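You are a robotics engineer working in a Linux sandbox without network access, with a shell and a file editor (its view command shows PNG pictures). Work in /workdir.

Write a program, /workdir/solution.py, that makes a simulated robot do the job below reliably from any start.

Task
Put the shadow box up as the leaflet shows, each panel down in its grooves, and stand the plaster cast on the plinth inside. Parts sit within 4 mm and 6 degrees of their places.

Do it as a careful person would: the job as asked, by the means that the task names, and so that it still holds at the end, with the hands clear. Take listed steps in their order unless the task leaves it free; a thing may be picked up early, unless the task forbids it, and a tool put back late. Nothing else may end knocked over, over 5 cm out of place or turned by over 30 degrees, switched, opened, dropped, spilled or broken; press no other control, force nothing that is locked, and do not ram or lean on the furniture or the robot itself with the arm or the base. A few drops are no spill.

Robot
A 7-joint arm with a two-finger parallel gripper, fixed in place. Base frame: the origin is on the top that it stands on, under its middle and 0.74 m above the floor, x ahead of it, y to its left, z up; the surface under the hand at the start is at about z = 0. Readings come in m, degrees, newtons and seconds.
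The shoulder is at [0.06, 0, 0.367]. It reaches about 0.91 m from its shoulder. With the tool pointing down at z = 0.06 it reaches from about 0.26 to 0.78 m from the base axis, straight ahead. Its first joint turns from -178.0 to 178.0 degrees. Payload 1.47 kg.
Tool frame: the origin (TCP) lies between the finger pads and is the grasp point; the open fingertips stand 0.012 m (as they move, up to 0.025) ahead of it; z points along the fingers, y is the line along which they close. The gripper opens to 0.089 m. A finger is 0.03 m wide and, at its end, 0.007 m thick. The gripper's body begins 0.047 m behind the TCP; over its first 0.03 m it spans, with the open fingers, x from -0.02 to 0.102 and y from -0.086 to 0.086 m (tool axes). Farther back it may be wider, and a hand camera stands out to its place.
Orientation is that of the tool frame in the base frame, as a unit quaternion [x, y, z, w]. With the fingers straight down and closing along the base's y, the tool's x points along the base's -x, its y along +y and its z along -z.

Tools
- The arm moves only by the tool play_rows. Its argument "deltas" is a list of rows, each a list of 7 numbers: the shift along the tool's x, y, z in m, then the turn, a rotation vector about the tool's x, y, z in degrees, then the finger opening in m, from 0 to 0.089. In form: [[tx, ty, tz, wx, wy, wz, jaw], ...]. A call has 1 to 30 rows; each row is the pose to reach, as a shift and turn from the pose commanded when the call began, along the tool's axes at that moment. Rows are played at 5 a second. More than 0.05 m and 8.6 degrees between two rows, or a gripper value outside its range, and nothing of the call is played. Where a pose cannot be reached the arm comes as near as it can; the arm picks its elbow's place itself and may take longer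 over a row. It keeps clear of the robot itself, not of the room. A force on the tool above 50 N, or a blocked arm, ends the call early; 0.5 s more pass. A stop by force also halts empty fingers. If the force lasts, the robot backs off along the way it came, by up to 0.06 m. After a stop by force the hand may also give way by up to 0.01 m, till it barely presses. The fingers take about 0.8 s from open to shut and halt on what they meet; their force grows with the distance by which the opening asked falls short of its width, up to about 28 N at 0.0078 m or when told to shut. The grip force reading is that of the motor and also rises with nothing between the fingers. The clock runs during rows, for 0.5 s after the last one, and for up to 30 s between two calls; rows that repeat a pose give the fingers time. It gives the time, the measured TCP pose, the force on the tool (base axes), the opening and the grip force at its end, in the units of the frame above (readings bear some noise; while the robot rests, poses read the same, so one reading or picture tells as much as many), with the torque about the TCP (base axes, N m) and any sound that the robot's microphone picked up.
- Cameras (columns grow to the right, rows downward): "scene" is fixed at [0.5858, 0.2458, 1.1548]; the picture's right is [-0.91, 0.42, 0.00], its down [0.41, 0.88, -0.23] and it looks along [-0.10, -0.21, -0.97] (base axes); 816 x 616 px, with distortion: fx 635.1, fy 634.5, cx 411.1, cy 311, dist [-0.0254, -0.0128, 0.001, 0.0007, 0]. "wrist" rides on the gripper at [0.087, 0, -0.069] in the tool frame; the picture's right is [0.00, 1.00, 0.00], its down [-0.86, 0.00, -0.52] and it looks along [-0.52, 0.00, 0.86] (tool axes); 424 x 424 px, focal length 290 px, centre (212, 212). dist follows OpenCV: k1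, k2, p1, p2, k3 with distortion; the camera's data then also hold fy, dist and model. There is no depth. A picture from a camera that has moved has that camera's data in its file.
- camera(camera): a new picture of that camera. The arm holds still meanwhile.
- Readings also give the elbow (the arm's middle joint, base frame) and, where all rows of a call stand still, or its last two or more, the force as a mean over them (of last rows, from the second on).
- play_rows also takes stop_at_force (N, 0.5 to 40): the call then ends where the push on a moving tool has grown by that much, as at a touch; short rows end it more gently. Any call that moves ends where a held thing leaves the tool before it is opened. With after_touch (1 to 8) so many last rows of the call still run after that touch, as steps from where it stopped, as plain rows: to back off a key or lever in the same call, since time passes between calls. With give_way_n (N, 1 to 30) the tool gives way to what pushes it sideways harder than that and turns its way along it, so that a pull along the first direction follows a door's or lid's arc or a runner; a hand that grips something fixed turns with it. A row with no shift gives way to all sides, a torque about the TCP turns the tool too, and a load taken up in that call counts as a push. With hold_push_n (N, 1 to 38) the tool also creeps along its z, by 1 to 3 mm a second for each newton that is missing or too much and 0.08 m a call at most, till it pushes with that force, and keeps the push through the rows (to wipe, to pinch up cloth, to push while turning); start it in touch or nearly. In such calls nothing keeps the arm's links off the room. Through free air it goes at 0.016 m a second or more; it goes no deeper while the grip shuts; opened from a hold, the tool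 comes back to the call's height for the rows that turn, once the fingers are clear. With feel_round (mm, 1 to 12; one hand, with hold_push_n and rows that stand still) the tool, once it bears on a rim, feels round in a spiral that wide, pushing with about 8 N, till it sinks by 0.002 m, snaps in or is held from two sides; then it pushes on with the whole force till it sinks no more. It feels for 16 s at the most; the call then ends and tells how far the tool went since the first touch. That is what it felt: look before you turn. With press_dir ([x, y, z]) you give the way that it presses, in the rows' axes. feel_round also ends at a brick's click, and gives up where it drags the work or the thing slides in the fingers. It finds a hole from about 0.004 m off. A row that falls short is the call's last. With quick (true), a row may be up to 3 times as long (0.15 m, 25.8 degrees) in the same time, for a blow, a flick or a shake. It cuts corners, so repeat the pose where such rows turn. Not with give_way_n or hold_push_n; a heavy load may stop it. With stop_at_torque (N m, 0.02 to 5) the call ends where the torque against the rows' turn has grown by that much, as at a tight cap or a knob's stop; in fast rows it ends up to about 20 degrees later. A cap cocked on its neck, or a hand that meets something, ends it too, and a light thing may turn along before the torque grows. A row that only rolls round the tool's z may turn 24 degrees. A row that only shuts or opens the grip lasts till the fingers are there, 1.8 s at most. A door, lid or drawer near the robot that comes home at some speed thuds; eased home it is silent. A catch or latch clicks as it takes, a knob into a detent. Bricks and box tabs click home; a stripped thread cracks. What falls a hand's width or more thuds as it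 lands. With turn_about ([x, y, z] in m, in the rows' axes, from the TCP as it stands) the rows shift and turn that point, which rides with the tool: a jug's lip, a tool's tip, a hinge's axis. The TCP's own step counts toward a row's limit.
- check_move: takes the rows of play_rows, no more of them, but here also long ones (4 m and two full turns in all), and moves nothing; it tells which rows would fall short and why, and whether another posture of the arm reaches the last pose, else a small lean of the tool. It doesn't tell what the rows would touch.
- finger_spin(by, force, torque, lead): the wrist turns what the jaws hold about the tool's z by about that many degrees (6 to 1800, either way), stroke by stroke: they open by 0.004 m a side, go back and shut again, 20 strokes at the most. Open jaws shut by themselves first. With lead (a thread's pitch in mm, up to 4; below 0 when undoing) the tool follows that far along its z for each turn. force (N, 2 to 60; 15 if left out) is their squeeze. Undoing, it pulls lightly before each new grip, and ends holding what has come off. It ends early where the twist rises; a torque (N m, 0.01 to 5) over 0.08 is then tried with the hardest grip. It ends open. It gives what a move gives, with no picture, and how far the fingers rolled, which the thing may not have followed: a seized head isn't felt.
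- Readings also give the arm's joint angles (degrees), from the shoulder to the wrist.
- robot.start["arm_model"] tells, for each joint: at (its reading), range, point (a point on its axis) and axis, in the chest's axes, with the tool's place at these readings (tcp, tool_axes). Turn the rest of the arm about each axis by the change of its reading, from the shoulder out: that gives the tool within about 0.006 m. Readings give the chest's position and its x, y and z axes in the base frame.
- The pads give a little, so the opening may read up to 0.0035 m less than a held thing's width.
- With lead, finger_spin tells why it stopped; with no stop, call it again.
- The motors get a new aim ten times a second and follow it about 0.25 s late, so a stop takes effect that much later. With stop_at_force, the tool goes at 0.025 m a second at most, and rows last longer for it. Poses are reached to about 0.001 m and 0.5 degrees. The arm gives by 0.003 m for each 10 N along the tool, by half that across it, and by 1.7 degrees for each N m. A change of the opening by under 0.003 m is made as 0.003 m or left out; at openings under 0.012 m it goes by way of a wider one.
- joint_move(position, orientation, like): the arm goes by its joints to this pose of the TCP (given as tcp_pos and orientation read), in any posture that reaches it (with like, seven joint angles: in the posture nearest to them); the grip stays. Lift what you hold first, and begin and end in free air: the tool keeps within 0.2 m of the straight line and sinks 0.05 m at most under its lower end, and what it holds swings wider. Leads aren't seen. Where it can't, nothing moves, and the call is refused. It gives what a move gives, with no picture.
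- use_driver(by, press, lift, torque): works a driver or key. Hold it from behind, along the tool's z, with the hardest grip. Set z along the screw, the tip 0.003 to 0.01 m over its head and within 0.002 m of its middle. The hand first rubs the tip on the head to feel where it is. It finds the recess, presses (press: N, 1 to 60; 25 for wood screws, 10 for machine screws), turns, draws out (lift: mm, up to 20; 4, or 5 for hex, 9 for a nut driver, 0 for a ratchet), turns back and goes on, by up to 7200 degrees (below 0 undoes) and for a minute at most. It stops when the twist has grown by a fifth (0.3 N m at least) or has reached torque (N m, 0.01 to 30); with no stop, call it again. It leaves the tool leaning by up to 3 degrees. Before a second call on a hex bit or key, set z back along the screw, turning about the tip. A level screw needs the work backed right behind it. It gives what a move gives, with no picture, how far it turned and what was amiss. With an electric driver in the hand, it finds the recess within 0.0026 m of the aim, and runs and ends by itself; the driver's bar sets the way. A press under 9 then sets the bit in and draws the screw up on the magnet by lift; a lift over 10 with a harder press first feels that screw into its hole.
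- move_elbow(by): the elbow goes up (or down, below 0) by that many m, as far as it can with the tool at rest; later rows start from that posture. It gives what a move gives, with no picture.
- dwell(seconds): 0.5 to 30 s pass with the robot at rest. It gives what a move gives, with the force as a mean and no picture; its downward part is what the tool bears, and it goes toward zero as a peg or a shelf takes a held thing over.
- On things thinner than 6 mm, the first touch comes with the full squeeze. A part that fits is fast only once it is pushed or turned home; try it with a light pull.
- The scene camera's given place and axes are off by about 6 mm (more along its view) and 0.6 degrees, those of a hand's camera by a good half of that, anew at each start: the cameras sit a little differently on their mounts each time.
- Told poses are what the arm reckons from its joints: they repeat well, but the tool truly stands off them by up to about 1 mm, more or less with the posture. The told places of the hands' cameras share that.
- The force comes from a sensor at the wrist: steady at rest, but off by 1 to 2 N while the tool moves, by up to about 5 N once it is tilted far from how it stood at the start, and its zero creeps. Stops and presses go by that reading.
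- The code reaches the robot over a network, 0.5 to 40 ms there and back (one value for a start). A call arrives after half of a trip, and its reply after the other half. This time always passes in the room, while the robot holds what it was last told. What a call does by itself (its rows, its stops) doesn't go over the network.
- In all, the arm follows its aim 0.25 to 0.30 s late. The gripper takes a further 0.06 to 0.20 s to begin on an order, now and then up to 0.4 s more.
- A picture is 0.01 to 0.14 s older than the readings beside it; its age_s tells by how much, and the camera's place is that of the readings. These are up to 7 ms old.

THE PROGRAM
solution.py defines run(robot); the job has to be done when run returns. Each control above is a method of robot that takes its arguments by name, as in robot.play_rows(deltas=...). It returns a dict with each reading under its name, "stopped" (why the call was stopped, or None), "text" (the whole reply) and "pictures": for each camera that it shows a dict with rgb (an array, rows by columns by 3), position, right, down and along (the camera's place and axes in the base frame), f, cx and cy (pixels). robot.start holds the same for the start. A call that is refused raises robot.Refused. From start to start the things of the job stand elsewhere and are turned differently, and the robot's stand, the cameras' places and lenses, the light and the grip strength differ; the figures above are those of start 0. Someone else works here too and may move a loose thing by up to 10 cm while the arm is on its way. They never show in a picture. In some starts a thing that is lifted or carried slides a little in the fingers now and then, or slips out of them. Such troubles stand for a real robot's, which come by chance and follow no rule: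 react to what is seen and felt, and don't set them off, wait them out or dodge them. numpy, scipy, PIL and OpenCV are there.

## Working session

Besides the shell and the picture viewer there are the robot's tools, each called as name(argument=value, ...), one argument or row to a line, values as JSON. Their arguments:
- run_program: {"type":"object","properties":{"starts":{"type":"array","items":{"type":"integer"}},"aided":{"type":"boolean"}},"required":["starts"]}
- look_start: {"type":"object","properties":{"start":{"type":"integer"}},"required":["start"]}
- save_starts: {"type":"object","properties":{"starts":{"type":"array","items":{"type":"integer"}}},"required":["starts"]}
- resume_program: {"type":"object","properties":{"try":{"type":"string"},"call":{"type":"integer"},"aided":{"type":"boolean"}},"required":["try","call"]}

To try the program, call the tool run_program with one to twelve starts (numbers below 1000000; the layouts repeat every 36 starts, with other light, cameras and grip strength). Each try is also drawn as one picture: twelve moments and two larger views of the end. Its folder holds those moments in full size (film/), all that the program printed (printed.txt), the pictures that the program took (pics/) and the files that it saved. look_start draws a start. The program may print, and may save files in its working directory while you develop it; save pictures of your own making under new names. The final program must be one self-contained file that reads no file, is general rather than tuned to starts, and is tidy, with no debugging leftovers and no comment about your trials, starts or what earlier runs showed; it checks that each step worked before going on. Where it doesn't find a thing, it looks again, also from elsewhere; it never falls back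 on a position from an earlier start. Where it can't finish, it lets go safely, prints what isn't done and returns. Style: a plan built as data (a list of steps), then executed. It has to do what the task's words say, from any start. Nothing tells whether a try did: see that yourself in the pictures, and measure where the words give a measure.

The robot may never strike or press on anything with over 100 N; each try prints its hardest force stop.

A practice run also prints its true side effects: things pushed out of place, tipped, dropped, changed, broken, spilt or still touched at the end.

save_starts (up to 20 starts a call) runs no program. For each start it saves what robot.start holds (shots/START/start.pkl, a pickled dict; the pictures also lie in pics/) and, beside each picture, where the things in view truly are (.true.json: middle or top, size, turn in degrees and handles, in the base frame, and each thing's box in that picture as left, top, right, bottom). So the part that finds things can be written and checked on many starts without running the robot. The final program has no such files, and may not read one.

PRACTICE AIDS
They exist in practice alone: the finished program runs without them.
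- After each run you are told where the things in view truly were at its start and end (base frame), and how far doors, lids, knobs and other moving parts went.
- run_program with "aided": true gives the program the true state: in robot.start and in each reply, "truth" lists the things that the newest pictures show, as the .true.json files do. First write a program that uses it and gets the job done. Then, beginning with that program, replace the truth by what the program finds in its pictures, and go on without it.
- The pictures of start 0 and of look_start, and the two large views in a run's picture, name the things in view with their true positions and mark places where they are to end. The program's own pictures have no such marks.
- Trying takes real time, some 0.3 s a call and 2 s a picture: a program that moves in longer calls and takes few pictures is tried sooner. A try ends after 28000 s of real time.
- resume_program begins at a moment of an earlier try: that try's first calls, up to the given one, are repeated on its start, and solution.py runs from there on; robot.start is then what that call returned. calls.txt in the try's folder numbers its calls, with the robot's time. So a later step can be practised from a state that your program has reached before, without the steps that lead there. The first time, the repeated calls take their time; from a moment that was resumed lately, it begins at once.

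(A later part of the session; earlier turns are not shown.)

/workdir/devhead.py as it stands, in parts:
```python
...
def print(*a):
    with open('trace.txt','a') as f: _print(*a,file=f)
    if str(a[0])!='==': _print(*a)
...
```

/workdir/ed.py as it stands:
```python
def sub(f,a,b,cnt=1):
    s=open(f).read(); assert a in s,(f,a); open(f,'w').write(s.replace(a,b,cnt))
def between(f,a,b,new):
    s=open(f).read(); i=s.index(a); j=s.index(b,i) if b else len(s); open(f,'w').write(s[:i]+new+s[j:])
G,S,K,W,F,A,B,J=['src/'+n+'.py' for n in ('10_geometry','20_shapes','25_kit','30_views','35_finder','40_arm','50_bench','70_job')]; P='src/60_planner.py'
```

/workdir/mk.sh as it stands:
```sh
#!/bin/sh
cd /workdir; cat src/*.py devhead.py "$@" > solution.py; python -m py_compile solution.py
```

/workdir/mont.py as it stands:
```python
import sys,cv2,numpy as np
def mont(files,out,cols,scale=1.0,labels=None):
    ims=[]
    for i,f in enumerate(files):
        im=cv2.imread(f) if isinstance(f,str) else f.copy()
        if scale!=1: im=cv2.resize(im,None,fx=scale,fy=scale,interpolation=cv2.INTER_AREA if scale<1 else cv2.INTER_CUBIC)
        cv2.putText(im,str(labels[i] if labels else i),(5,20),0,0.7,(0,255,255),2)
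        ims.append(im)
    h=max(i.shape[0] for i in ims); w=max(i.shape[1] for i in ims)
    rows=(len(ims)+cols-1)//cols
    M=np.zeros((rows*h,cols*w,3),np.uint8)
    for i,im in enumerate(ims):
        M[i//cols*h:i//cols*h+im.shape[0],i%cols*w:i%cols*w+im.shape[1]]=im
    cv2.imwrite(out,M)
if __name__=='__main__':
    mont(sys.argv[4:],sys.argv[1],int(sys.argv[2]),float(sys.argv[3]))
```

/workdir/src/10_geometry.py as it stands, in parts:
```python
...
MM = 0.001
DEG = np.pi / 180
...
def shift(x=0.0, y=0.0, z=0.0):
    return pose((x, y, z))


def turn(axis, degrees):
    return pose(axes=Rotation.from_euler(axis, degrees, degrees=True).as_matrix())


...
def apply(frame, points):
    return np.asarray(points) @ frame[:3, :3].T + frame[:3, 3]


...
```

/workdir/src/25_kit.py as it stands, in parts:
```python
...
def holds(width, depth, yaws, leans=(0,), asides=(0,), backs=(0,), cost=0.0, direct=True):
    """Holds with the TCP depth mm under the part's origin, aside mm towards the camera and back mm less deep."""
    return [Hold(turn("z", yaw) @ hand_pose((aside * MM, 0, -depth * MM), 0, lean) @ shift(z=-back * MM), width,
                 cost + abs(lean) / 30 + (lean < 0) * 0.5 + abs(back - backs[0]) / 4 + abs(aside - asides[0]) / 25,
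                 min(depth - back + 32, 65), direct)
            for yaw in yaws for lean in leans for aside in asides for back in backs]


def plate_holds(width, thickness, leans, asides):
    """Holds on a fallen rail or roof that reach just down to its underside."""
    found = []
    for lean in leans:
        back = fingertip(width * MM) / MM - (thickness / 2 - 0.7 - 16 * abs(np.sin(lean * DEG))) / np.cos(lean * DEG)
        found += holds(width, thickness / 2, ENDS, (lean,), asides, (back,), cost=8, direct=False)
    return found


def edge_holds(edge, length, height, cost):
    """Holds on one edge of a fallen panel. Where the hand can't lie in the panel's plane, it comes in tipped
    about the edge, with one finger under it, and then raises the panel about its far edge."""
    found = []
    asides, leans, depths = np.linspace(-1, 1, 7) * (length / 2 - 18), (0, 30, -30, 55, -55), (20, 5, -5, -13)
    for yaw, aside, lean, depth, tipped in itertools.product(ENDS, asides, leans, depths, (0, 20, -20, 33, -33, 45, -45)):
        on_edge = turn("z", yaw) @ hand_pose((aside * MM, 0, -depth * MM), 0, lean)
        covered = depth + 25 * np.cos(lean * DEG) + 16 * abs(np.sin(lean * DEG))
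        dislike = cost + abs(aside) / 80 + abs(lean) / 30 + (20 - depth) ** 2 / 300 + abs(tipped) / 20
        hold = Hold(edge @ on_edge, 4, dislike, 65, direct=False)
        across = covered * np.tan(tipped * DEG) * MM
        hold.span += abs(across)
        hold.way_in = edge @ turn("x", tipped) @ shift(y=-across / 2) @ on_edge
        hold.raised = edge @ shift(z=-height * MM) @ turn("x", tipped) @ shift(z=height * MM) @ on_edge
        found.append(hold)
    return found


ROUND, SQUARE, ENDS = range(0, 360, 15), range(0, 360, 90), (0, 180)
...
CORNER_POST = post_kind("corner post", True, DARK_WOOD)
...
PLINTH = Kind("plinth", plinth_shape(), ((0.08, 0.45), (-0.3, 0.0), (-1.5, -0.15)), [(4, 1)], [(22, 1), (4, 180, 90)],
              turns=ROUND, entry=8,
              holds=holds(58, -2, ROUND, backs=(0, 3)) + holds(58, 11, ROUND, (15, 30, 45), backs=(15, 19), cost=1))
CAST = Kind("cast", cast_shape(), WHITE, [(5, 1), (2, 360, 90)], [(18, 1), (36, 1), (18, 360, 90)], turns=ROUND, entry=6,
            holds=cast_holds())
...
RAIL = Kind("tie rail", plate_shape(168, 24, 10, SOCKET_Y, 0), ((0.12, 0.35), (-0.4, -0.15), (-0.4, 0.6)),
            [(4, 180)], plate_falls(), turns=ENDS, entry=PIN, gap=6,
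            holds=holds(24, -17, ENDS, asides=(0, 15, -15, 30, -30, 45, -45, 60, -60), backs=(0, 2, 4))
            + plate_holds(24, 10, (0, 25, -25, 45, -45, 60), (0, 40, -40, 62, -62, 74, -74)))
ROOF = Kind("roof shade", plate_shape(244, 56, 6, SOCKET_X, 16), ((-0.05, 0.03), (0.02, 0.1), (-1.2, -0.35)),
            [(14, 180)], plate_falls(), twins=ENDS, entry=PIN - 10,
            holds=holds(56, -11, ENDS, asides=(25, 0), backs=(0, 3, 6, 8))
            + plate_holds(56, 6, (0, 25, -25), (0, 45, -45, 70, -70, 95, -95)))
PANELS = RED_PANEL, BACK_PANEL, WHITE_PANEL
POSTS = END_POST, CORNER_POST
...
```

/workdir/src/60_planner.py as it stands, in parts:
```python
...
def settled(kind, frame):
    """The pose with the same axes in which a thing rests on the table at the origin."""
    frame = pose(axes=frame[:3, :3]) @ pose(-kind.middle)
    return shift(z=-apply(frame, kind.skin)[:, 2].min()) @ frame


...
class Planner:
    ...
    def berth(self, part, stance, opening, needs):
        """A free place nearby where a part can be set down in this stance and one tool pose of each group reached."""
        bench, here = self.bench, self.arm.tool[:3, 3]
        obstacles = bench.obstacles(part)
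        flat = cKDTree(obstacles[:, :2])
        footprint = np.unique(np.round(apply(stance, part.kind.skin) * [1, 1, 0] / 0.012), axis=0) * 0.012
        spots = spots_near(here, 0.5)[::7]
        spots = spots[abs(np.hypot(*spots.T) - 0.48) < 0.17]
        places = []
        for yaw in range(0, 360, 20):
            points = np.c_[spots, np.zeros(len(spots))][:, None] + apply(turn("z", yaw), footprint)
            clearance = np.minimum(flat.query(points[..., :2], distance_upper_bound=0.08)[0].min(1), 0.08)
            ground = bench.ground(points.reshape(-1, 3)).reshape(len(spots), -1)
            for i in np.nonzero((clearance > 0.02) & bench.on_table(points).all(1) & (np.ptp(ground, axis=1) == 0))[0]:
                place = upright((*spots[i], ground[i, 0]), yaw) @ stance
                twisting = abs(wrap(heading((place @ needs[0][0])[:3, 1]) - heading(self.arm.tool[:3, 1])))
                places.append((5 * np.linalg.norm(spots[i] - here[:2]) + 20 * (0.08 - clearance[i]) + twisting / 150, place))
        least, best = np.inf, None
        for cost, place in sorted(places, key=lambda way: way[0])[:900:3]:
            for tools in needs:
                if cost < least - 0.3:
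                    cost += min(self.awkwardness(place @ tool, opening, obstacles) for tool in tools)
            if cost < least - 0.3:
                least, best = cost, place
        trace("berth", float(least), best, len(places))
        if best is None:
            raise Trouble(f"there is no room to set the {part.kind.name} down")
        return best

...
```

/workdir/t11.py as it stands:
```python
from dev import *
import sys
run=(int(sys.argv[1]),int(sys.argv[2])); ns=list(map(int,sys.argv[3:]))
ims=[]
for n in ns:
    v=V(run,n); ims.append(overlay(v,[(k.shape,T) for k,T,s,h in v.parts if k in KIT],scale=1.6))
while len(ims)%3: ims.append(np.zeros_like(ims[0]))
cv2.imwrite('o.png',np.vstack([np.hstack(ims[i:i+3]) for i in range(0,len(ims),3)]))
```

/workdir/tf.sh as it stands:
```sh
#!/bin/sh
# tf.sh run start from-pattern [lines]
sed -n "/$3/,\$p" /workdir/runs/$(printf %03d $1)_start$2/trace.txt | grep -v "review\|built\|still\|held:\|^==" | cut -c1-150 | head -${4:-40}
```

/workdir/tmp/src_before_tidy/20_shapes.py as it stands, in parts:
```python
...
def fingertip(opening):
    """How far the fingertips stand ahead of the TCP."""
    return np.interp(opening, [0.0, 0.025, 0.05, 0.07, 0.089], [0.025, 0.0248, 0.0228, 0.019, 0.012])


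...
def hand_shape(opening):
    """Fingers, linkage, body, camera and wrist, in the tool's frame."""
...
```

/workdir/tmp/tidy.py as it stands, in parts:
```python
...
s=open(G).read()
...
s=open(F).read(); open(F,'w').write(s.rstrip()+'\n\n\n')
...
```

run_program(
  starts=[416,417,418,419,420,421],
)

```text
start 416: the program ran to its end; ended at 485 s after 297 calls; force stops 0; side effects: none; picture: runs/068_start416/film.png
truly, at the start (base frame, m): stage floor middle [0.369, -0.201, 0.014], turned -176.0 degrees; corner post middle [0.484, -0.624, 0.099], turned 88.0 degrees; corner post middle [0.354, -0.62, 0.099], turned 88.0 degrees; end post middle [0.419, -0.622, 0.099], turned 88.0 degrees; end post middle [0.289, -0.618, 0.099], turned 88.0 degrees; back panel middle [0.315, 0.158, 0.083], turned 180.0 degrees; side panel middle [0.315, 0.068, 0.083], turned 180.0 degrees; side panel middle [0.315, -0.022, 0.083], turned 180.0 degrees; tie rail middle [0.372, -0.517, 0.011], turned 161.0 degrees; tie rail middle [0.2, -0.566, 0.01], turned 65.0 degrees; roof shade middle [0.369, -0.426, 0.017], turned 178.0 degrees; turning plinth middle [0.52, 0.019, 0.016], turned 53.0 degrees; plaster cast middle [0.478, 0.154, 0.052], turned 28.0 degrees; parts board middle [0.366, -0.516, 0.011], turned 88.0 degrees; leaflet middle [0.008, -0.412, 0.133], turned 86.0 degrees; parts board middle [0.355, 0.07, 0.014], turned 90.0 degrees
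truly, at the end (base frame, m): stage floor middle [0.369, -0.201, 0.014], turned -176.0 degrees; corner post middle [0.264, -0.279, 0.096], turned 93.0 degrees; corner post middle [0.484, -0.266, 0.096], turned -176.0 degrees; end post middle [0.255, -0.136, 0.096], turned 4.0 degrees; end post middle [0.475, -0.122, 0.096], turned 4.0 degrees; back panel middle [0.374, -0.272, 0.093], turned 4.0 degrees; side panel middle [0.479, -0.194, 0.093], turned 93.0 degrees; side panel middle [0.259, -0.208, 0.093], turned 93.0 degrees; tie rail middle [0.479, -0.194, 0.173], turned -86.0 degrees; tie rail middle [0.26, -0.208, 0.173], turned -86.0 degrees; roof shade middle [0.373, -0.256, 0.181], turned -176.0 degrees; turning plinth middle [0.369, -0.189, 0.029], turned 145.0 degrees; plaster cast middle [0.369, -0.189, 0.08], turned -133.0 degrees; parts board middle [0.366, -0.516, 0.011], turned 88.0 degrees; leaflet middle [0.008, -0.412, 0.133], turned 86.0 degrees

start 417: the program ran to its end; ended at 540 s after 337 calls; force stops 0; side effects: none; picture: runs/068_start417/film.png
truly, at the start (base frame, m): stage floor middle [0.416, 0.112, 0.014], turned -54.0 degrees; corner post middle [0.797, -0.117, 0.099], turned 137.0 degrees; corner post middle [0.709, -0.213, 0.099], turned 137.0 degrees; end post middle [0.753, -0.165, 0.099], turned 137.0 degrees; end post middle [0.665, -0.261, 0.099], turned 137.0 degrees; back panel middle [0.098, 0.36, 0.083], turned -134.0 degrees; side panel middle [0.163, 0.297, 0.083], turned -134.0 degrees; side panel middle [0.227, 0.234, 0.083], turned -134.0 degrees; tie rail middle [0.731, -0.101, 0.011], turned -129.0 degrees; tie rail middle [0.606, -0.167, 0.011], turned -132.0 degrees; roof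 shade middle [0.573, -0.074, 0.017], turned -133.0 degrees; turning plinth middle [0.335, 0.366, 0.017], turned 115.0 degrees; plaster cast middle [0.223, 0.422, 0.052], turned 47.0 degrees; parts board middle [0.639, -0.135, 0.011], turned 137.0 degrees; leaflet middle [0.291, -0.318, 0.133], turned 133.0 degrees
truly, at the end (base frame, m): stage floor middle [0.416, 0.112, 0.014], turned -54.0 degrees; corner post middle [0.539, 0.067, 0.096], turned -143.0 degrees; corner post middle [0.408, 0.244, 0.096], turned -54.0 degrees; end post middle [0.424, -0.019, 0.096], turned 126.0 degrees; end post middle [0.293, 0.157, 0.096], turned 127.0 degrees; back panel middle [0.474, 0.156, 0.093], turned 126.0 degrees; side panel middle [0.482, 0.024, 0.093], turned -143.0 degrees; tie rail middle [0.35, 0.201, 0.173], turned -143.0 degrees; tie rail middle [0.67, -0.206, 0.011], turned -128.0 degrees; roof shade middle [0.573, -0.074, 0.017], turned -133.0 degrees; turning plinth middle [0.407, 0.105, 0.029], turned 61.0 degrees; plaster cast middle [0.407, 0.106, 0.08], turned 23.0 degrees; parts board middle [0.639, -0.135, 0.011], turned 137.0 degrees; leaflet middle [0.291, -0.318, 0.133], turned 133.0 degrees
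right tie rail: the tie rail has been moved
right tie rail: the fingers missed the tie rail
right tie rail: there is no room to set the tie rail down
right tie rail: there is no room to set the tie rail down
right tie rail: there is no room to set the tie rail down
right tie rail: there is no room to set the tie rail down
right tie rail: there is no room to set the tie rail down
right tie rail: there is no room to set the tie rail down
right tie rail: there is no room to set the tie rail down
right tie rail: there is no room to set the tie rail down
right tie rail: there is no room to set the tie rail down
right tie rail: there is no room to set the tie rail down
right tie rail: there is no room to set the tie rail down
right tie rail: there is no room to set the tie rail down
right tie rail: there is no room to set the tie rail down
right tie rail: there is no room to set the tie rail down
right tie rail: there is no room to set the tie rail down
right tie rail: there is no room to set the tie rail down
right tie rail: there is no room to set the tie rail down
right tie rail: there is no room to set the tie rail down
right tie rail: there is no room to set the tie rail down
right tie rail: there is no room to set the tie rail down
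right tie rail: there is no room to set the tie rail down
right tie rail: there is no room to set the tie rail down
right tie rail: there is no room to set the tie rail down
right tie rail: there is no room to set the tie rail down
right tie rail: there is no room to set the tie rail down
right tie rail: there is no room to set the tie rail down
stopped: the right tie rail couldn't be fitted
not done: right tie rail
not done: roof shade

start 418: the program ran to its end; ended at 563 s after 339 calls; force stops 0; side effects: none; picture: runs/068_start418/film.png
truly, at the start (base frame, m): stage floor middle [0.361, -0.119, 0.014], turned 173.0 degrees; corner post middle [0.454, -0.537, 0.099], turned 89.0 degrees; corner post middle [0.324, -0.534, 0.099], turned 89.0 degrees; end post middle [0.389, -0.536, 0.099], turned 89.0 degrees; end post middle [0.259, -0.533, 0.099], turned 89.0 degrees; back panel middle [0.315, 0.258, 0.083], turned 180.0 degrees; side panel middle [0.315, 0.168, 0.083], turned 180.0 degrees; side panel middle [0.315, 0.078, 0.083], turned 180.0 degrees; tie rail middle [0.356, -0.473, 0.011], turned 179.0 degrees; tie rail middle [0.265, -0.419, 0.011], turned 177.0 degrees; roof shade middle [0.338, -0.34, 0.017], turned 179.0 degrees; turning plinth middle [0.522, 0.139, 0.015], turned 36.0 degrees; plaster cast middle [0.504, 0.238, 0.052], turned -116.0 degrees; parts board middle [0.336, -0.43, 0.011], turned 89.0 degrees; leaflet middle [0.015, -0.387, 0.133], turned 95.0 degrees
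truly, at the end (base frame, m): stage floor middle [0.361, -0.119, 0.014], turned 173.0 degrees; corner post middle [0.461, -0.203, 0.096], turned 173.0 degrees; corner post middle [0.243, -0.177, 0.096], turned 83.0 degrees; end post middle [0.478, -0.06, 0.096], turned -7.0 degrees; end post middle [0.26, -0.034, 0.096], turned -7.0 degrees; back panel middle [0.352, -0.191, 0.093], turned -7.0 degrees; side panel middle [0.469, -0.132, 0.093], turned -97.0 degrees; side panel middle [0.251, -0.106, 0.093], turned 83.0 degrees; tie rail middle [0.251, -0.106, 0.173], turned -97.0 degrees; tie rail middle [0.47, -0.132, 0.173], turned 83.0 degrees; roof shade middle [0.354, -0.175, 0.181], turned 173.0 degrees; turning plinth middle [0.362, -0.107, 0.029], turned -105.0 degrees; plaster cast middle [0.363, -0.107, 0.08], turned 135.0 degrees; parts board middle [0.336, -0.43, 0.011], turned 89.0 degrees
back right post: the corner post slipped out of the fingers

start 419: the program ran to its end; ended at 502 s after 305 calls; force stops 0; side effects: none; picture: runs/068_start419/film.png
truly, at the start (base frame, m): stage floor middle [0.393, -0.247, 0.014], turned 9.0 degrees; corner post middle [0.475, -0.634, 0.099], turned 90.0 degrees; corner post middle [0.345, -0.634, 0.099], turned 90.0 degrees; end post middle [0.41, -0.634, 0.099], turned 90.0 degrees; end post middle [0.28, -0.634, 0.099], turned 90.0 degrees; back panel middle [0.315, 0.158, 0.083], turned 180.0 degrees; side panel middle [0.315, 0.068, 0.083], turned 180.0 degrees; side panel middle [0.315, -0.022, 0.083], turned 180.0 degrees; tie rail middle [0.365, -0.56, 0.011], turned -163.0 degrees; tie rail middle [0.185, -0.586, 0.01], turned 115.0 degrees; roof shade middle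 [0.355, -0.44, 0.017], turned 180.0 degrees; turning plinth middle [0.523, -0.045, 0.015], turned -58.0 degrees; plaster cast middle [0.468, 0.075, 0.052], turned 31.0 degrees; leaflet middle [-0.021, -0.445, 0.133], turned 78.0 degrees; parts board middle [0.355, -0.53, 0.011], turned 90.0 degrees
truly, at the end (base frame, m): stage floor middle [0.393, -0.247, 0.014], turned 9.0 degrees; corner post middle [0.49, -0.158, 0.096], turned -80.0 degrees; corner post middle [0.273, -0.194, 0.096], turned 9.0 degrees; end post middle [0.513, -0.3, 0.096], turned -171.0 degrees; end post middle [0.296, -0.336, 0.096], turned -171.0 degrees; side panel middle [0.284, -0.266, 0.093], turned -81.0 degrees; side panel middle [0.502, -0.23, 0.093], turned -81.0 degrees; tie rail middle [0.285, -0.265, 0.173], turned -81.0 degrees; tie rail middle [0.502, -0.229, 0.173], turned 99.0 degrees; roof shade middle [0.385, -0.192, 0.181], turned 9.0 degrees; turning plinth middle [0.396, -0.259, 0.029], turned -106.0 degrees; plaster cast middle [0.396, -0.259, 0.08], turned 40.0 degrees; parts board middle [0.355, 0.07, 0.014], turned 90.0 degrees

start 420: the program ran to its end; ended at 527 s after 315 calls; force stops 0; side effects: none; picture: runs/068_start420/film.png
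truly, at the start (base frame, m): stage floor middle [0.28, -0.132, 0.014], turned 158.0 degrees; corner post middle [0.422, -0.566, 0.099], turned 93.0 degrees; corner post middle [0.292, -0.572, 0.099], turned 93.0 degrees; end post middle [0.357, -0.569, 0.099], turned 93.0 degrees; end post middle [0.227, -0.576, 0.099], turned 93.0 degrees; back panel middle [0.284, 0.248, 0.083], turned -177.0 degrees; side panel middle [0.289, 0.158, 0.083], turned -177.0 degrees; side panel middle [0.294, 0.068, 0.083], turned -177.0 degrees; tie rail middle [0.335, -0.519, 0.011], turned 0.0 degrees; tie rail middle [0.363, -0.438, 0.011], turned -1.0 degrees; roof shade middle [0.293, -0.378, 0.017], turned -177.0 degrees; turning plinth middle [0.427, 0.077, 0.017], turned 11.0 degrees; plaster cast middle [0.303, 0.122, 0.052], turned 6.0 degrees; leaflet middle [-0.065, -0.415, 0.133], turned 90.0 degrees; parts board middle [0.297, -0.468, 0.011], turned 93.0 degrees
truly, at the end (base frame, m): stage floor middle [0.28, -0.132, 0.014], turned 158.0 degrees; corner post middle [0.355, -0.24, 0.096], turned 158.0 degrees; corner post middle [0.15, -0.157, 0.096], turned 68.0 degrees; end post middle [0.408, -0.106, 0.096], turned -22.0 degrees; end post middle [0.204, -0.023, 0.096], turned -22.0 degrees; side panel middle [0.382, -0.172, 0.093], turned 68.0 degrees; side panel middle [0.177, -0.089, 0.093], turned 68.0 degrees; tie rail middle [0.381, -0.173, 0.173], turned -112.0 degrees; tie rail middle [0.177, -0.091, 0.173], turned -112.0 degrees; roof shade middle [0.258, -0.184, 0.181], turned 158.0 degrees; turning plinth middle [0.284, -0.121, 0.029], turned 66.0 degrees; plaster cast middle [0.283, -0.121, 0.08], turned -121.0 degrees; parts board middle [0.297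, -0.468, 0.011], turned 93.0 degrees

start 421: the program ran to its end; ended at 602 s after 381 calls; force stops 0; side effects: none; picture: runs/068_start421/film.png
truly, at the start (base frame, m): stage floor middle [0.318, -0.227, 0.014], turned 91.0 degrees; corner post middle [0.447, -0.661, 0.099], turned 85.0 degrees; corner post middle [0.317, -0.651, 0.099], turned 85.0 degrees; end post middle [0.382, -0.656, 0.099], turned 85.0 degrees; end post middle [0.253, -0.645, 0.099], turned 85.0 degrees; back panel middle [0.315, 0.158, 0.083], turned 180.0 degrees; side panel middle [0.315, 0.068, 0.083], turned 180.0 degrees; side panel middle [0.315, -0.022, 0.083], turned 180.0 degrees; tie rail middle [0.496, -0.425, 0.011], turned 87.0 degrees; tie rail middle [0.414, -0.545, 0.011], turned 166.0 degrees; roof shade middle [0.343, -0.458, 0.017], turned 175.0 degrees; turning plinth middle [0.478, -0.019, 0.017], turned 112.0 degrees; plaster cast middle [0.508, 0.076, 0.052], turned 104.0 degrees; parts board middle [0.336, -0.548, 0.011], turned 85.0 degrees; leaflet middle [0.02, -0.435, 0.133], turned 87.0 degrees
truly, at the end (base frame, m): stage floor middle [0.317, -0.227, 0.014], turned 91.0 degrees; corner post middle [0.244, -0.118, 0.096], turned 2.0 degrees; corner post middle [0.247, -0.338, 0.096], turned 92.0 degrees; end post middle [0.388, -0.116, 0.096], turned -89.0 degrees; end post middle [0.392, -0.336, 0.096], turned -89.0 degrees; back panel middle [0.246, -0.229, 0.093], turned 91.0 degrees; side panel middle [0.32, -0.337, 0.093], turned 1.0 degrees; side panel middle [0.317, -0.116, 0.093], turned -179.0 degrees; tie rail middle [0.316, -0.117, 0.173], turned 1.0 degrees; tie rail middle [0.319, -0.337, 0.173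], turned -179.0 degrees; roof shade middle [0.261, -0.229, 0.181], turned 91.0 degrees; turning plinth middle [0.33, -0.227, 0.029], turned 144.0 degrees; plaster cast middle [0.33, -0.227, 0.08], turned 135.0 degrees; leaflet middle [0.02, -0.435, 0.133], turned 87.0 degrees
back left post: the corner post slipped out of the fingers
plinth: the plinth has been moved
roof shade: the roof shade slipped out of the fingers
```

```bash
cd /workdir && ./tf.sh 68 417 "== right tie rail" 50
```

```text
  t466 v60 choose: 0.0015 [ 0. 0. 17. 180. 0. 0.] 0.0360 True
  t470 v61 pick: share 0.96 sup 161 [-0.94 -0.59 -2.68 -0.73 0.28 0.1 ]
right tie rail: the tie rail has been moved
  t481 v65 find: tie rail 2.1985 [ 670.18 -202.2 20.01 -3.52 2.45 50.66]
  t481 v65    fit: share 0.86 sup 141 [ 668.46 -205.45 17.44 -3.62 -1.55 52.26]
  t481 v65 choose: 13.0674 [-98.56 0. 19.56 166.3 0. 68.88] 0.0360 False
  t489 v66 pick: share 0.90 sup 277 [ 0.07 -0.33 -1.6 0.85 -0.28 0.15]
  t491 v67 pick: share 0.91 sup 436 [ 0.25 -0.06 -0.43 0.23 -0.11 -0.01]
  t496 v68 grip: 0.0000 [-0.1, -0.2, -0.2]
right tie rail: the fingers missed the tie rail
  t508 v71 find: tie rail 2.1642 [ 666.02 -206.28 19.86 -7.23 -4.09 52.18]
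  t508 v71    fit: share 0.85 sup 167 [ 668.42 -205.02 17.66 -5.33 -2.79 52.3 ]
  t508 v71 choose: 14.9644 [-86.56 0. 19.56 0. 135. 0. ] 0.0360 False
  t516 v72 pick: share 0.88 sup 222 [ 0.02 -0.12 -1.83 4.66 -0.22 0.03]
  t519 v73 pick: share 0.86 sup 283 [-0.15 0.08 0.13 0.85 0.09 -0.03]
  t523 v74 grip: 0.0241 [-0.2, -0.2, 0.2]
  t525 v74 lift: 0.0241 0.3000
  t525 v74 berth: inf None 178
right tie rail: there is no room to set the tie rail down
  t525 v74 berth: inf None 178
right tie rail: there is no room to set the tie rail down
  t525 v74 berth: inf None 178
right tie rail: there is no room to set the tie rail down
  t525 v74 berth: inf None 178
right tie rail: there is no room to set the tie rail down
  t525 v74 berth: inf None 178
right tie rail: there is no room to set the tie rail down
  t525 v74 berth: inf None 178
right tie rail: there is no room to set the tie rail down
  t525 v74 berth: inf None 178
right tie rail: there is no room to set the tie rail down
  t525 v74 berth: inf None 178
right tie rail: there is no room to set the tie rail down
  t525 v74 berth: inf None 178
right tie rail: there is no room to set the tie rail down
  t525 v74 berth: inf None 178
right tie rail: there is no room to set the tie rail down
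  t525 v74 berth: inf None 178
right tie rail: there is no room to set the tie rail down
  t525 v74 berth: inf None 178
right tie rail: there is no room to set the tie rail down
  t525 v74 berth: inf None 178
right tie rail: there is no room to set the tie rail down
  t525 v74 berth: inf None 178
right tie rail: there is no room to set the tie rail down
  t525 v74 berth: inf None 178
right tie rail: there is no room to set the tie rail down
  t525 v74 berth: inf None 178
right tie rail: there is no room to set the tie rail down
  t525 v74 berth: inf None 178
```

View /workdir/runs/068_start417/film.png

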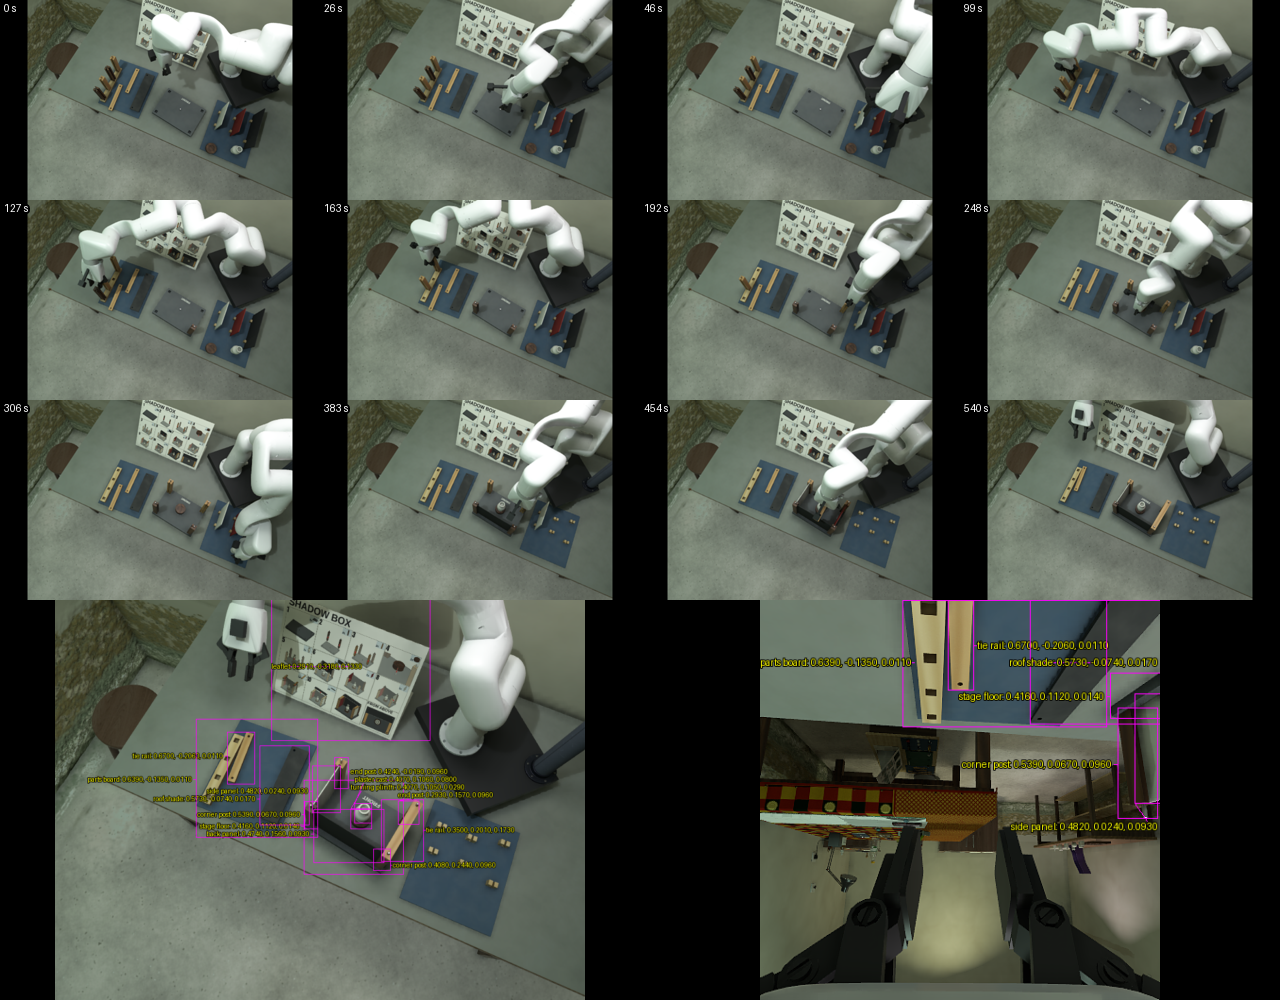

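```bash
cd /workdir && export OMP_NUM_THREADS=1 OPENBLAS_NUM_THREADS=1; cat mkresume.py; tail -5 runs/068_start417/calls.txt | cut -c1-150; cat > t21.py <<'E'
from dev import *
for kind in (RAIL,ROOF,CORNER_POST,CAST,PLINTH):
    out=[]
    for h in kind.holds:
        tool=h.on_part; op=min(h.span+2*kind.gap,0.089)
        may_lie = kind in POSTS or kind is CAST and not h.direct
        lying=[turn(a,90*s) for a in 'xy' for s in (1,-1) if may_lie]
        st=settled(kind,min([*lying,np.eye(4)],key=lambda s:(s@tool)[2,2]))
        for o in (op,h.span+0.005):
          T=st@tool
          out.append((h.direct,round(T[2,2],2),round(apply(T,hand_shape(round(o,3)).corners)[:,2].min()*1000,1)))
    bad=sorted({o for o in out if o[2]<0.5 or o[1]>-0.4})
    print(kind.name,len(out),len([o for o in out if o[2]<0.5 or o[1]>-0.4]),bad[:40])
E
python t21.py
```

```text
# mkresume.py run start view : dev build that begins with the bench as it was known at that view
from dev import *
import subprocess,base64
v=V((int(sys.argv[1]),int(sys.argv[2])),int(sys.argv[3])); d={k:v.d[k] for k in('parts','me','grey','boards')}
open('tmp/resume_tail.py','w').write('''
import base64
def _survey(job):
    d=pickle.loads(base64.b64decode(%r)); b=job.bench; job.arm.mount_error[:]=d['me']; b.grey=d['grey']; b.boards=d['boards']; b.fixtures=[]
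    KN={k.name:k for k in (FLOOR,STAND,RACK,HOLDER,BLOCK,LEAFLET,*KIT)}
    for n,T,s,h in d['parts']:
        k=KN[n]
        if k is FLOOR: b.floor.pose=T
        elif k is LEAFLET: b.leaflet.pose=T
        elif k in KIT: next(p for p in b.parts if p.kind is k and p.pose is None).pose=T
        else: b.fixtures.append(Thing(k,T))
    for p in b.parts: b.judge(p)
    across=unit(np.cross(UP,b.boards[0][0][:3,3]-b.boards[1][0][:3,3])); job.arm.kinematics.rear=-np.sign(across@b.floor.middle)*across[None]
Job.survey=_survey
'''%base64.b64encode(pickle.dumps(d)))
subprocess.run(['./mk.sh','tmp/resume_tail.py',*sys.argv[4:]])
332 524.7 s play_rows
333 534.5 s play_rows
334 535.9 s play_rows
335 538.2 s play_rows
336 539.9 s play_rows
tie rail 276 28 [(False, np.float64(-0.71), np.float64(-6.5))]
roof shade 116 12 [(True, np.float64(-1.0), np.float64(-3.7)), (True, np.float64(-1.0), np.float64(-1.3)), (True, np.float64(-1.0), np.float64(-0.7))]
corner post 656 76 [(True, np.float64(-0.87), np.float64(-3.4)), (True, np.float64(-0.87), np.float64(-2.7)), (True, np.float64(-0.87), np.float64(0.0)), (True, np.float64(-0.71), np.float64(-12.8)), (True, np.float64(-0.71), np.float64(-10.0)), (True, np.float64(-0.71), np.float64(-7.2)), (True, np.float64(-0.71), np.float64(-5.4)), (True, np.float64(-0.71), np.float64(-4.8)), (True, np.float64(-0.71), np.float64(-4.4)), (True, np.float64(-0.71), np.float64(-2.6)), (True, np.float64(-0.71), np.float64(-2.0)), (True, np.float64(-0.71), np.float64(0.2))]
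cast 3136 1238 [(False, np.float64(-0.94), np.float64(-0.4)), (False, np.float64(-0.91), np.float64(-7.3)), (False, np.float64(-0.91), np.float64(-6.8)), (False, np.float64(-0.91), np.float64(-6.6)), (False, np.float64(-0.91), np.float64(-5.0)), (False, np.float64(-0.91), np.float64(-2.7)), (False, np.float64(-0.91), np.float64(-2.3)), (False, np.float64(-0.91), np.float64(-2.0)), (False, np.float64(-0.91), np.float64(-0.5)), (False, np.float64(-0.85), np.float64(-11.4)), (False, np.float64(-0.85), np.float64(-10.8)), (False, np.float64(-0.85), np.float64(-10.5)), (False, np.float64(-0.85), np.float64(-9.0)), (False, np.float64(-0.85), np.float64(-7.1)), (False, np.float64(-0.85), np.float64(-6.6)), (False, np.float64(-0.85), np.float64(-6.3)), (False, np.float64(-0.85), np.float64(-4.7)), (False, np.float64(-0.85), np.float64(-3.7)), (False, np.float64(-0.85), np.float64(-3.2)), (False, np.float64(-0.85), np.float64(-2.9)), (False, np.float64(-0.85), np.float64(-1.3)), (False, np.float64(-0.85), np.float64(-0.3)), (False, np.float64(-0.85), np.float64(0.2)), (False, np.float64(-0.82), np.float64(-1.8)), (False, np.float64(-0.82), np.float64(-1.1)), (False, np.float64(-0.82), np.float64(-0.9)), (False, np.float64(-0.77), np.float64(-13.3)), (False, np.float64(-0.77), np.float64(-11.4)), (False, np.float64(-0.77), np.float64(-10.9)), (False, np.float64(-0.77), np.float64(-9.5)), (False, np.float64(-0.77), np.float64(-8.0)), (False, np.float64(-0.77), np.float64(-7.6)), (False, np.float64(-0.77), np.float64(-7.0)), (False, np.float64(-0.77), np.float64(-6.4)), (False, np.float64(-0.77), np.float64(-4.5)), (False, np.float64(-0.77), np.float64(-4.2)), (False, np.float64(-0.77), np.float64(-4.0)), (False, np.float64(-0.77), np.float64(-3.4)), (False, np.float64(-0.77), np.float64(-1.4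)), (False, np.float64(-0.77), np.float64(-1.1))]
plinth 384 144 [(True, np.float64(-0.87), np.float64(-2.2)), (True, np.float64(-0.87), np.float64(0.2)), (True, np.float64(-0.71), np.float64(-4.7)), (True, np.float64(-0.71), np.float64(-2.7)), (True, np.float64(-0.71), np.float64(-1.9)), (True, np.float64(-0.71), np.float64(0.1))]
```

```bash
cd /workdir && python - <<'E'
from ed import *
sub(P,'''        """A free place nearby where a part can be set down in this stance and one tool pose of each group reached."""
        bench, here = self.bench, self.arm.tool[:3, 3]
''','''        """A free place nearby where a part can be set down in this stance and one tool pose of each group reached.

        Where the hand reaches lower than the part, the place lies that much over the table."""
        bench, here = self.bench, self.arm.tool[:3, 3]
        lowest = apply(stance @ needs[0][0], hand_shape(round(opening, 3)).corners)[:, 2].min()
        stance = shift(z=max(0, MM - lowest)) @ stance
''')
sub('mkresume.py',"job.arm.kinematics.rear=","b.rear=0; job.arm.kinematics.rear=")
E
grep -n " 50[5-9]\.\| 51[0-3]\." runs/068_start417/calls.txt; python mkresume.py 68 417 72
```

```text
318:318 506.7 s joint_move
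319:319 506.7 s camera
320:320 507.9 s joint_move
321:321 507.9 s camera
322:322 513.8 s joint_move
```

resume_program(
  try="068_start417",
  call=321,
)

```text
start 417: the program ran to its end; ended at 589 s after 76 calls; force stops 0; side effects: none; picture: runs/069_start417/film.png
truly, at the start (base frame, m): stage floor middle [0.416, 0.112, 0.014], turned -54.0 degrees; corner post middle [0.797, -0.117, 0.099], turned 137.0 degrees; corner post middle [0.709, -0.213, 0.099], turned 137.0 degrees; end post middle [0.753, -0.165, 0.099], turned 137.0 degrees; end post middle [0.665, -0.261, 0.099], turned 137.0 degrees; back panel middle [0.098, 0.36, 0.083], turned -134.0 degrees; side panel middle [0.163, 0.297, 0.083], turned -134.0 degrees; side panel middle [0.227, 0.234, 0.083], turned -134.0 degrees; tie rail middle [0.731, -0.101, 0.011], turned -129.0 degrees; tie rail middle [0.606, -0.167, 0.011], turned -132.0 degrees; roof shade middle [0.573, -0.074, 0.017], turned -133.0 degrees; turning plinth middle [0.335, 0.366, 0.017], turned 115.0 degrees; plaster cast middle [0.223, 0.422, 0.052], turned 47.0 degrees; parts board middle [0.639, -0.135, 0.011], turned 137.0 degrees; leaflet middle [0.291, -0.318, 0.133], turned 133.0 degrees
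truly, at the end (base frame, m): stage floor middle [0.416, 0.112, 0.014], turned -54.0 degrees; corner post middle [0.539, 0.066, 0.096], turned -143.0 degrees; corner post middle [0.409, 0.244, 0.096], turned -54.0 degrees; end post middle [0.424, -0.019, 0.096], turned 126.0 degrees; end post middle [0.293, 0.158, 0.096], turned 126.0 degrees; back panel middle [0.474, 0.156, 0.093], turned 126.0 degrees; side panel middle [0.351, 0.201, 0.093], turned -144.0 degrees; tie rail middle [0.35, 0.201, 0.173], turned -143.0 degrees; tie rail middle [0.482, 0.024, 0.173], turned -143.0 degrees; roof shade middle [0.461, 0.145, 0.181], turned -54.0 degrees; turning plinth middle [0.407, 0.105, 0.029], turned 61.0 degrees; plaster cast middle [0.406, 0.106, 0.08], turned 24.0 degrees
right tie rail: the fingers missed the tie rail
```

```bash
cd /workdir && cut -c1-150 runs/069_start417/trace.txt | grep -v "review\|held:" | head -40; python t11.py 68 417 66 67 68
```

```text
== right tie rail
  t479 v-1 choose: 13.0818 [-98.56 0. 19.56 166.3 0. 68.88] 0.0360 False
  t485 v0 still: share 0.85 sup 140 [-1.54 -1.22 -0.5 0.25 0.37 -0.4 ]
  t485 v0 pick: share 0.97 sup 139 [-0.41 -1.07 -2.74 3.22 -0.13 -0.47]
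  t488 v1 still: share 0.90 sup 159 [ 0.66 -0.1 0.07 0.01 -0.18 -0. ]
  t488 v1 pick: share 0.91 sup 297 [ 0.56 -0.06 -0.22 0.57 0.14 0.01]
  t491 v2 still: share 0.94 sup 142 [-0.27 -0.18 0.14 -0. -0.31 -0.02]
  t492 v2 grip: 0.0000 [-0.3, -0.4, 0.2]
right tie rail: the fingers missed the tie rail
== right tie rail
  t503 v5 find: tie rail 2.1833 [ 669.32 -203.23 18.56 -4.35 1.75 51.29]
  t503 v5    fit: share 0.90 sup 143 [ 669.03 -205.55 17.34 -4.1 -1.54 51.76]
== right tie rail
  t503 v5 choose: 14.8180 [-86.56 0. 19.56 0. 135. 0. ] 0.0360 False
  t511 v6 still: share 0.77 sup 80 [-3.37 -0.09 -0.29 0.15 -0.18 0.02]
  t511 v6 pick: share 0.89 sup 221 [-0.26 -0.09 -1.48 2.95 -0.69 0.03]
  t513 v7 still: share 0.88 sup 61 [ 0.66 0.09 -0.08 0.19 -0. 0.07]
  t513 v7 pick: share 0.89 sup 282 [-0.02 -0.02 -0.01 0.92 0.07 0.02]
  t517 v8 still: share 0.86 sup 48 [ 0.63 0.02 0.2 0.1 -0.03 0. ]
  t518 v8 grip: 0.0241 [0.1, -0.2, 0.0]
  t519 v8 lift: 0.0241 0.4000
  t519 v8 berth: 2.5061 [ 635.33 -134. 23.51 0. 0. 40. ] 174
  t526 v8 set down: [-5.51  0.27 -5.78]
== right tie rail
  t528 v8 choose: 0.0024 [ 0. 0. 17. 180. 0. 0.] 0.0360 True
  t534 v9 still: share 0.96 sup 169 [-0.84 -1.37 -0.13 0.01 0.22 -0.15]
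  t534 v9 pick: share 0.97 sup 168 [-0.83 -1.38 -1.04 0.16 0.89 -0.15]
  t536 v10 still: share 0.93 sup 174 [ 0.19 0.06 -0.1 0. -0.26 0.03]
  t536 v10 pick: share 0.94 sup 343 [ 0.01 0.04 -0.23 0.14 -0.19 0.02]
  t540 v11 still: share 0.89 sup 175 [-0.17 -0.1 0.37 0. -0.17 0.01]
  t541 v11 grip: 0.0241 [0.3, -0.3, 0.5]
  t543 v11 lift: 0.0241 0.5000
  t547 v12 ways: 57 [57, 57, 57, 34, 28, 49, 29, 57, 57, -2, -4, -4]
  t547 v12 slid: share 0.82 sup 137 [-0.15 0.17 -0.35 -0.49 0.09 -0.24] 57
  t547 v12 built: share 0.77 sup 381 [-0.19 0.46 0.01 -0.01 -0. 0.08]
  t555 v12 down: [ 0.31 -0.23 -1.38] [-0.3, 0.0, 0.7] True
  t558 v13 pick: share 0.93 sup 157 [ 0.01 -0.55 -1.01 -0.01 0.38 0.04]
== roof shade
  t558 v13 choose: 0.0022 [ 25. 0. 11. 180. 0. 0.] 0.0720 True
  t563 v14 still: share 0.67 sup 228 [ 0.45 -0.28 -0.43 0.09 -0.05 0. ]
```

View /workdir/o.png

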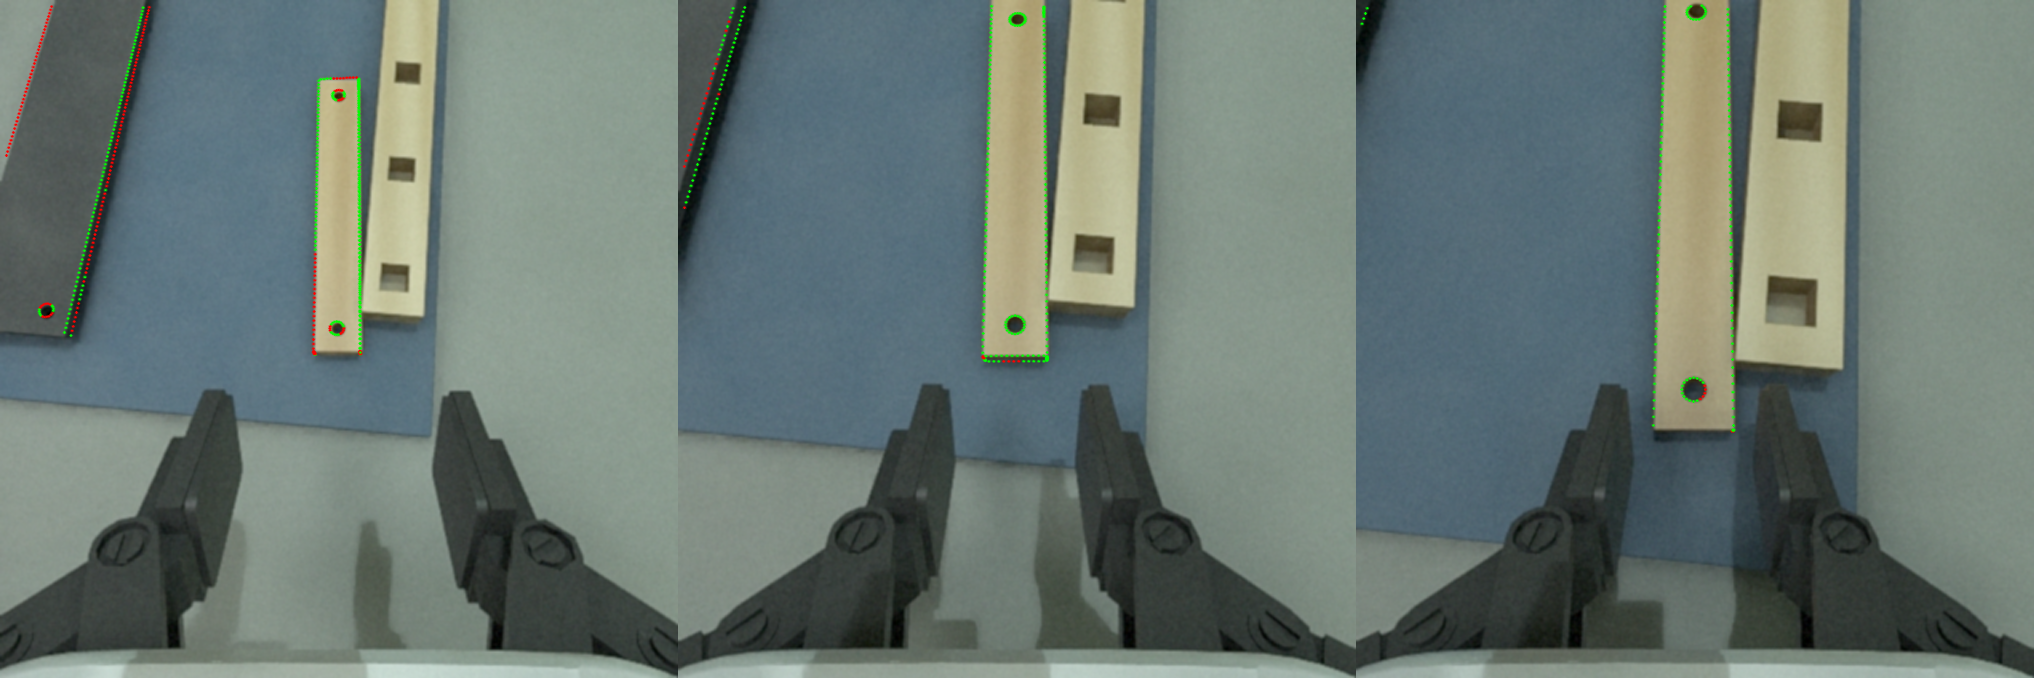

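```bash
cd /workdir && export OMP_NUM_THREADS=1 && python - <<'E'
from ed import *
between(K,'def plate_holds','def edge_holds','''def plate_holds(length, width, thickness, leans, asides):
    """Holds on a fallen rail or roof in which a corner of the pads reaches just down to its underside."""
    found, tip = [], fingertip(width * MM)
    for lean in leans:
        back = tip / MM - (thickness / 2 - 0.7 - 16 * abs(np.sin(lean * DEG))) / np.cos(lean * DEG)
        found += [hold for hold in holds(width, thickness / 2, ENDS, (lean,), asides, (back,), cost=8, direct=False)
                  if abs(apply(hold.on_part, [-0.015 * np.sign(hold.on_part[2, 0]), 0, tip])[0]) < (length / 2 - 3) * MM]
    return found


''')
sub(K,'plate_holds(24, 10,','plate_holds(168, 24, 10,')
sub(K,'plate_holds(56, 6,','plate_holds(244, 56, 6,')
E
cat > t21.py <<'E'
from dev import *
for kind,w in ((RAIL,24),(ROOF,56)):
    o=[]
    for h in kind.holds:
        if not h.direct and h.on_part[1,1]>0:
            c=apply(h.on_part,[[s*0.015,0,fingertip(w*MM)] for s in (1,-1)])*1000
            o.append((round(np.degrees(np.arcsin(h.on_part[0,2]))),*np.round(c[c[:,2].argmin()][[0,2]]).tolist()))
    print(kind.name,sorted(o))
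E
python t21.py; ./mk.sh
```

```text
tie rail [(-60, -50.0, -8.0), (-60, -38.0, -8.0), (-60, -16.0, -8.0), (-60, 24.0, -8.0), (-60, 64.0, -8.0), (-45, -56.0, -9.0), (-45, -44.0, -9.0), (-45, -22.0, -9.0), (-45, 18.0, -9.0), (-45, 58.0, -9.0), (-45, 80.0, -9.0), (-25, -59.0, -9.0), (-25, -47.0, -9.0), (-25, -25.0, -9.0), (-25, 15.0, -9.0), (-25, 55.0, -9.0), (-25, 77.0, -9.0), (0, -89.0, -9.0), (0, -77.0, -9.0), (0, -55.0, -9.0), (0, -15.0, -9.0), (0, 25.0, -9.0), (0, 47.0, -9.0), (0, 59.0, -9.0), (25, -77.0, -9.0), (25, -55.0, -9.0), (25, -15.0, -9.0), (25, 25.0, -9.0), (25, 47.0, -9.0), (25, 59.0, -9.0), (45, -80.0, -9.0), (45, -58.0, -9.0), (45, -18.0, -9.0), (45, 22.0, -9.0), (45, 44.0, -9.0), (45, 56.0, -9.0)]
roof shade [(-25, -79.0, -5.0), (-25, -54.0, -5.0), (-25, -29.0, -5.0), (-25, 16.0, -5.0), (-25, 61.0, -5.0), (-25, 86.0, -5.0), (-25, 111.0, -5.0), (0, -110.0, -5.0), (0, -85.0, -5.0), (0, -60.0, -5.0), (0, -15.0, -5.0), (0, 30.0, -5.0), (0, 55.0, -5.0), (0, 80.0, -5.0), (25, -111.0, -5.0), (25, -86.0, -5.0), (25, -61.0, -5.0), (25, -16.0, -5.0), (25, 29.0, -5.0), (25, 54.0, -5.0), (25, 79.0, -5.0)]
```

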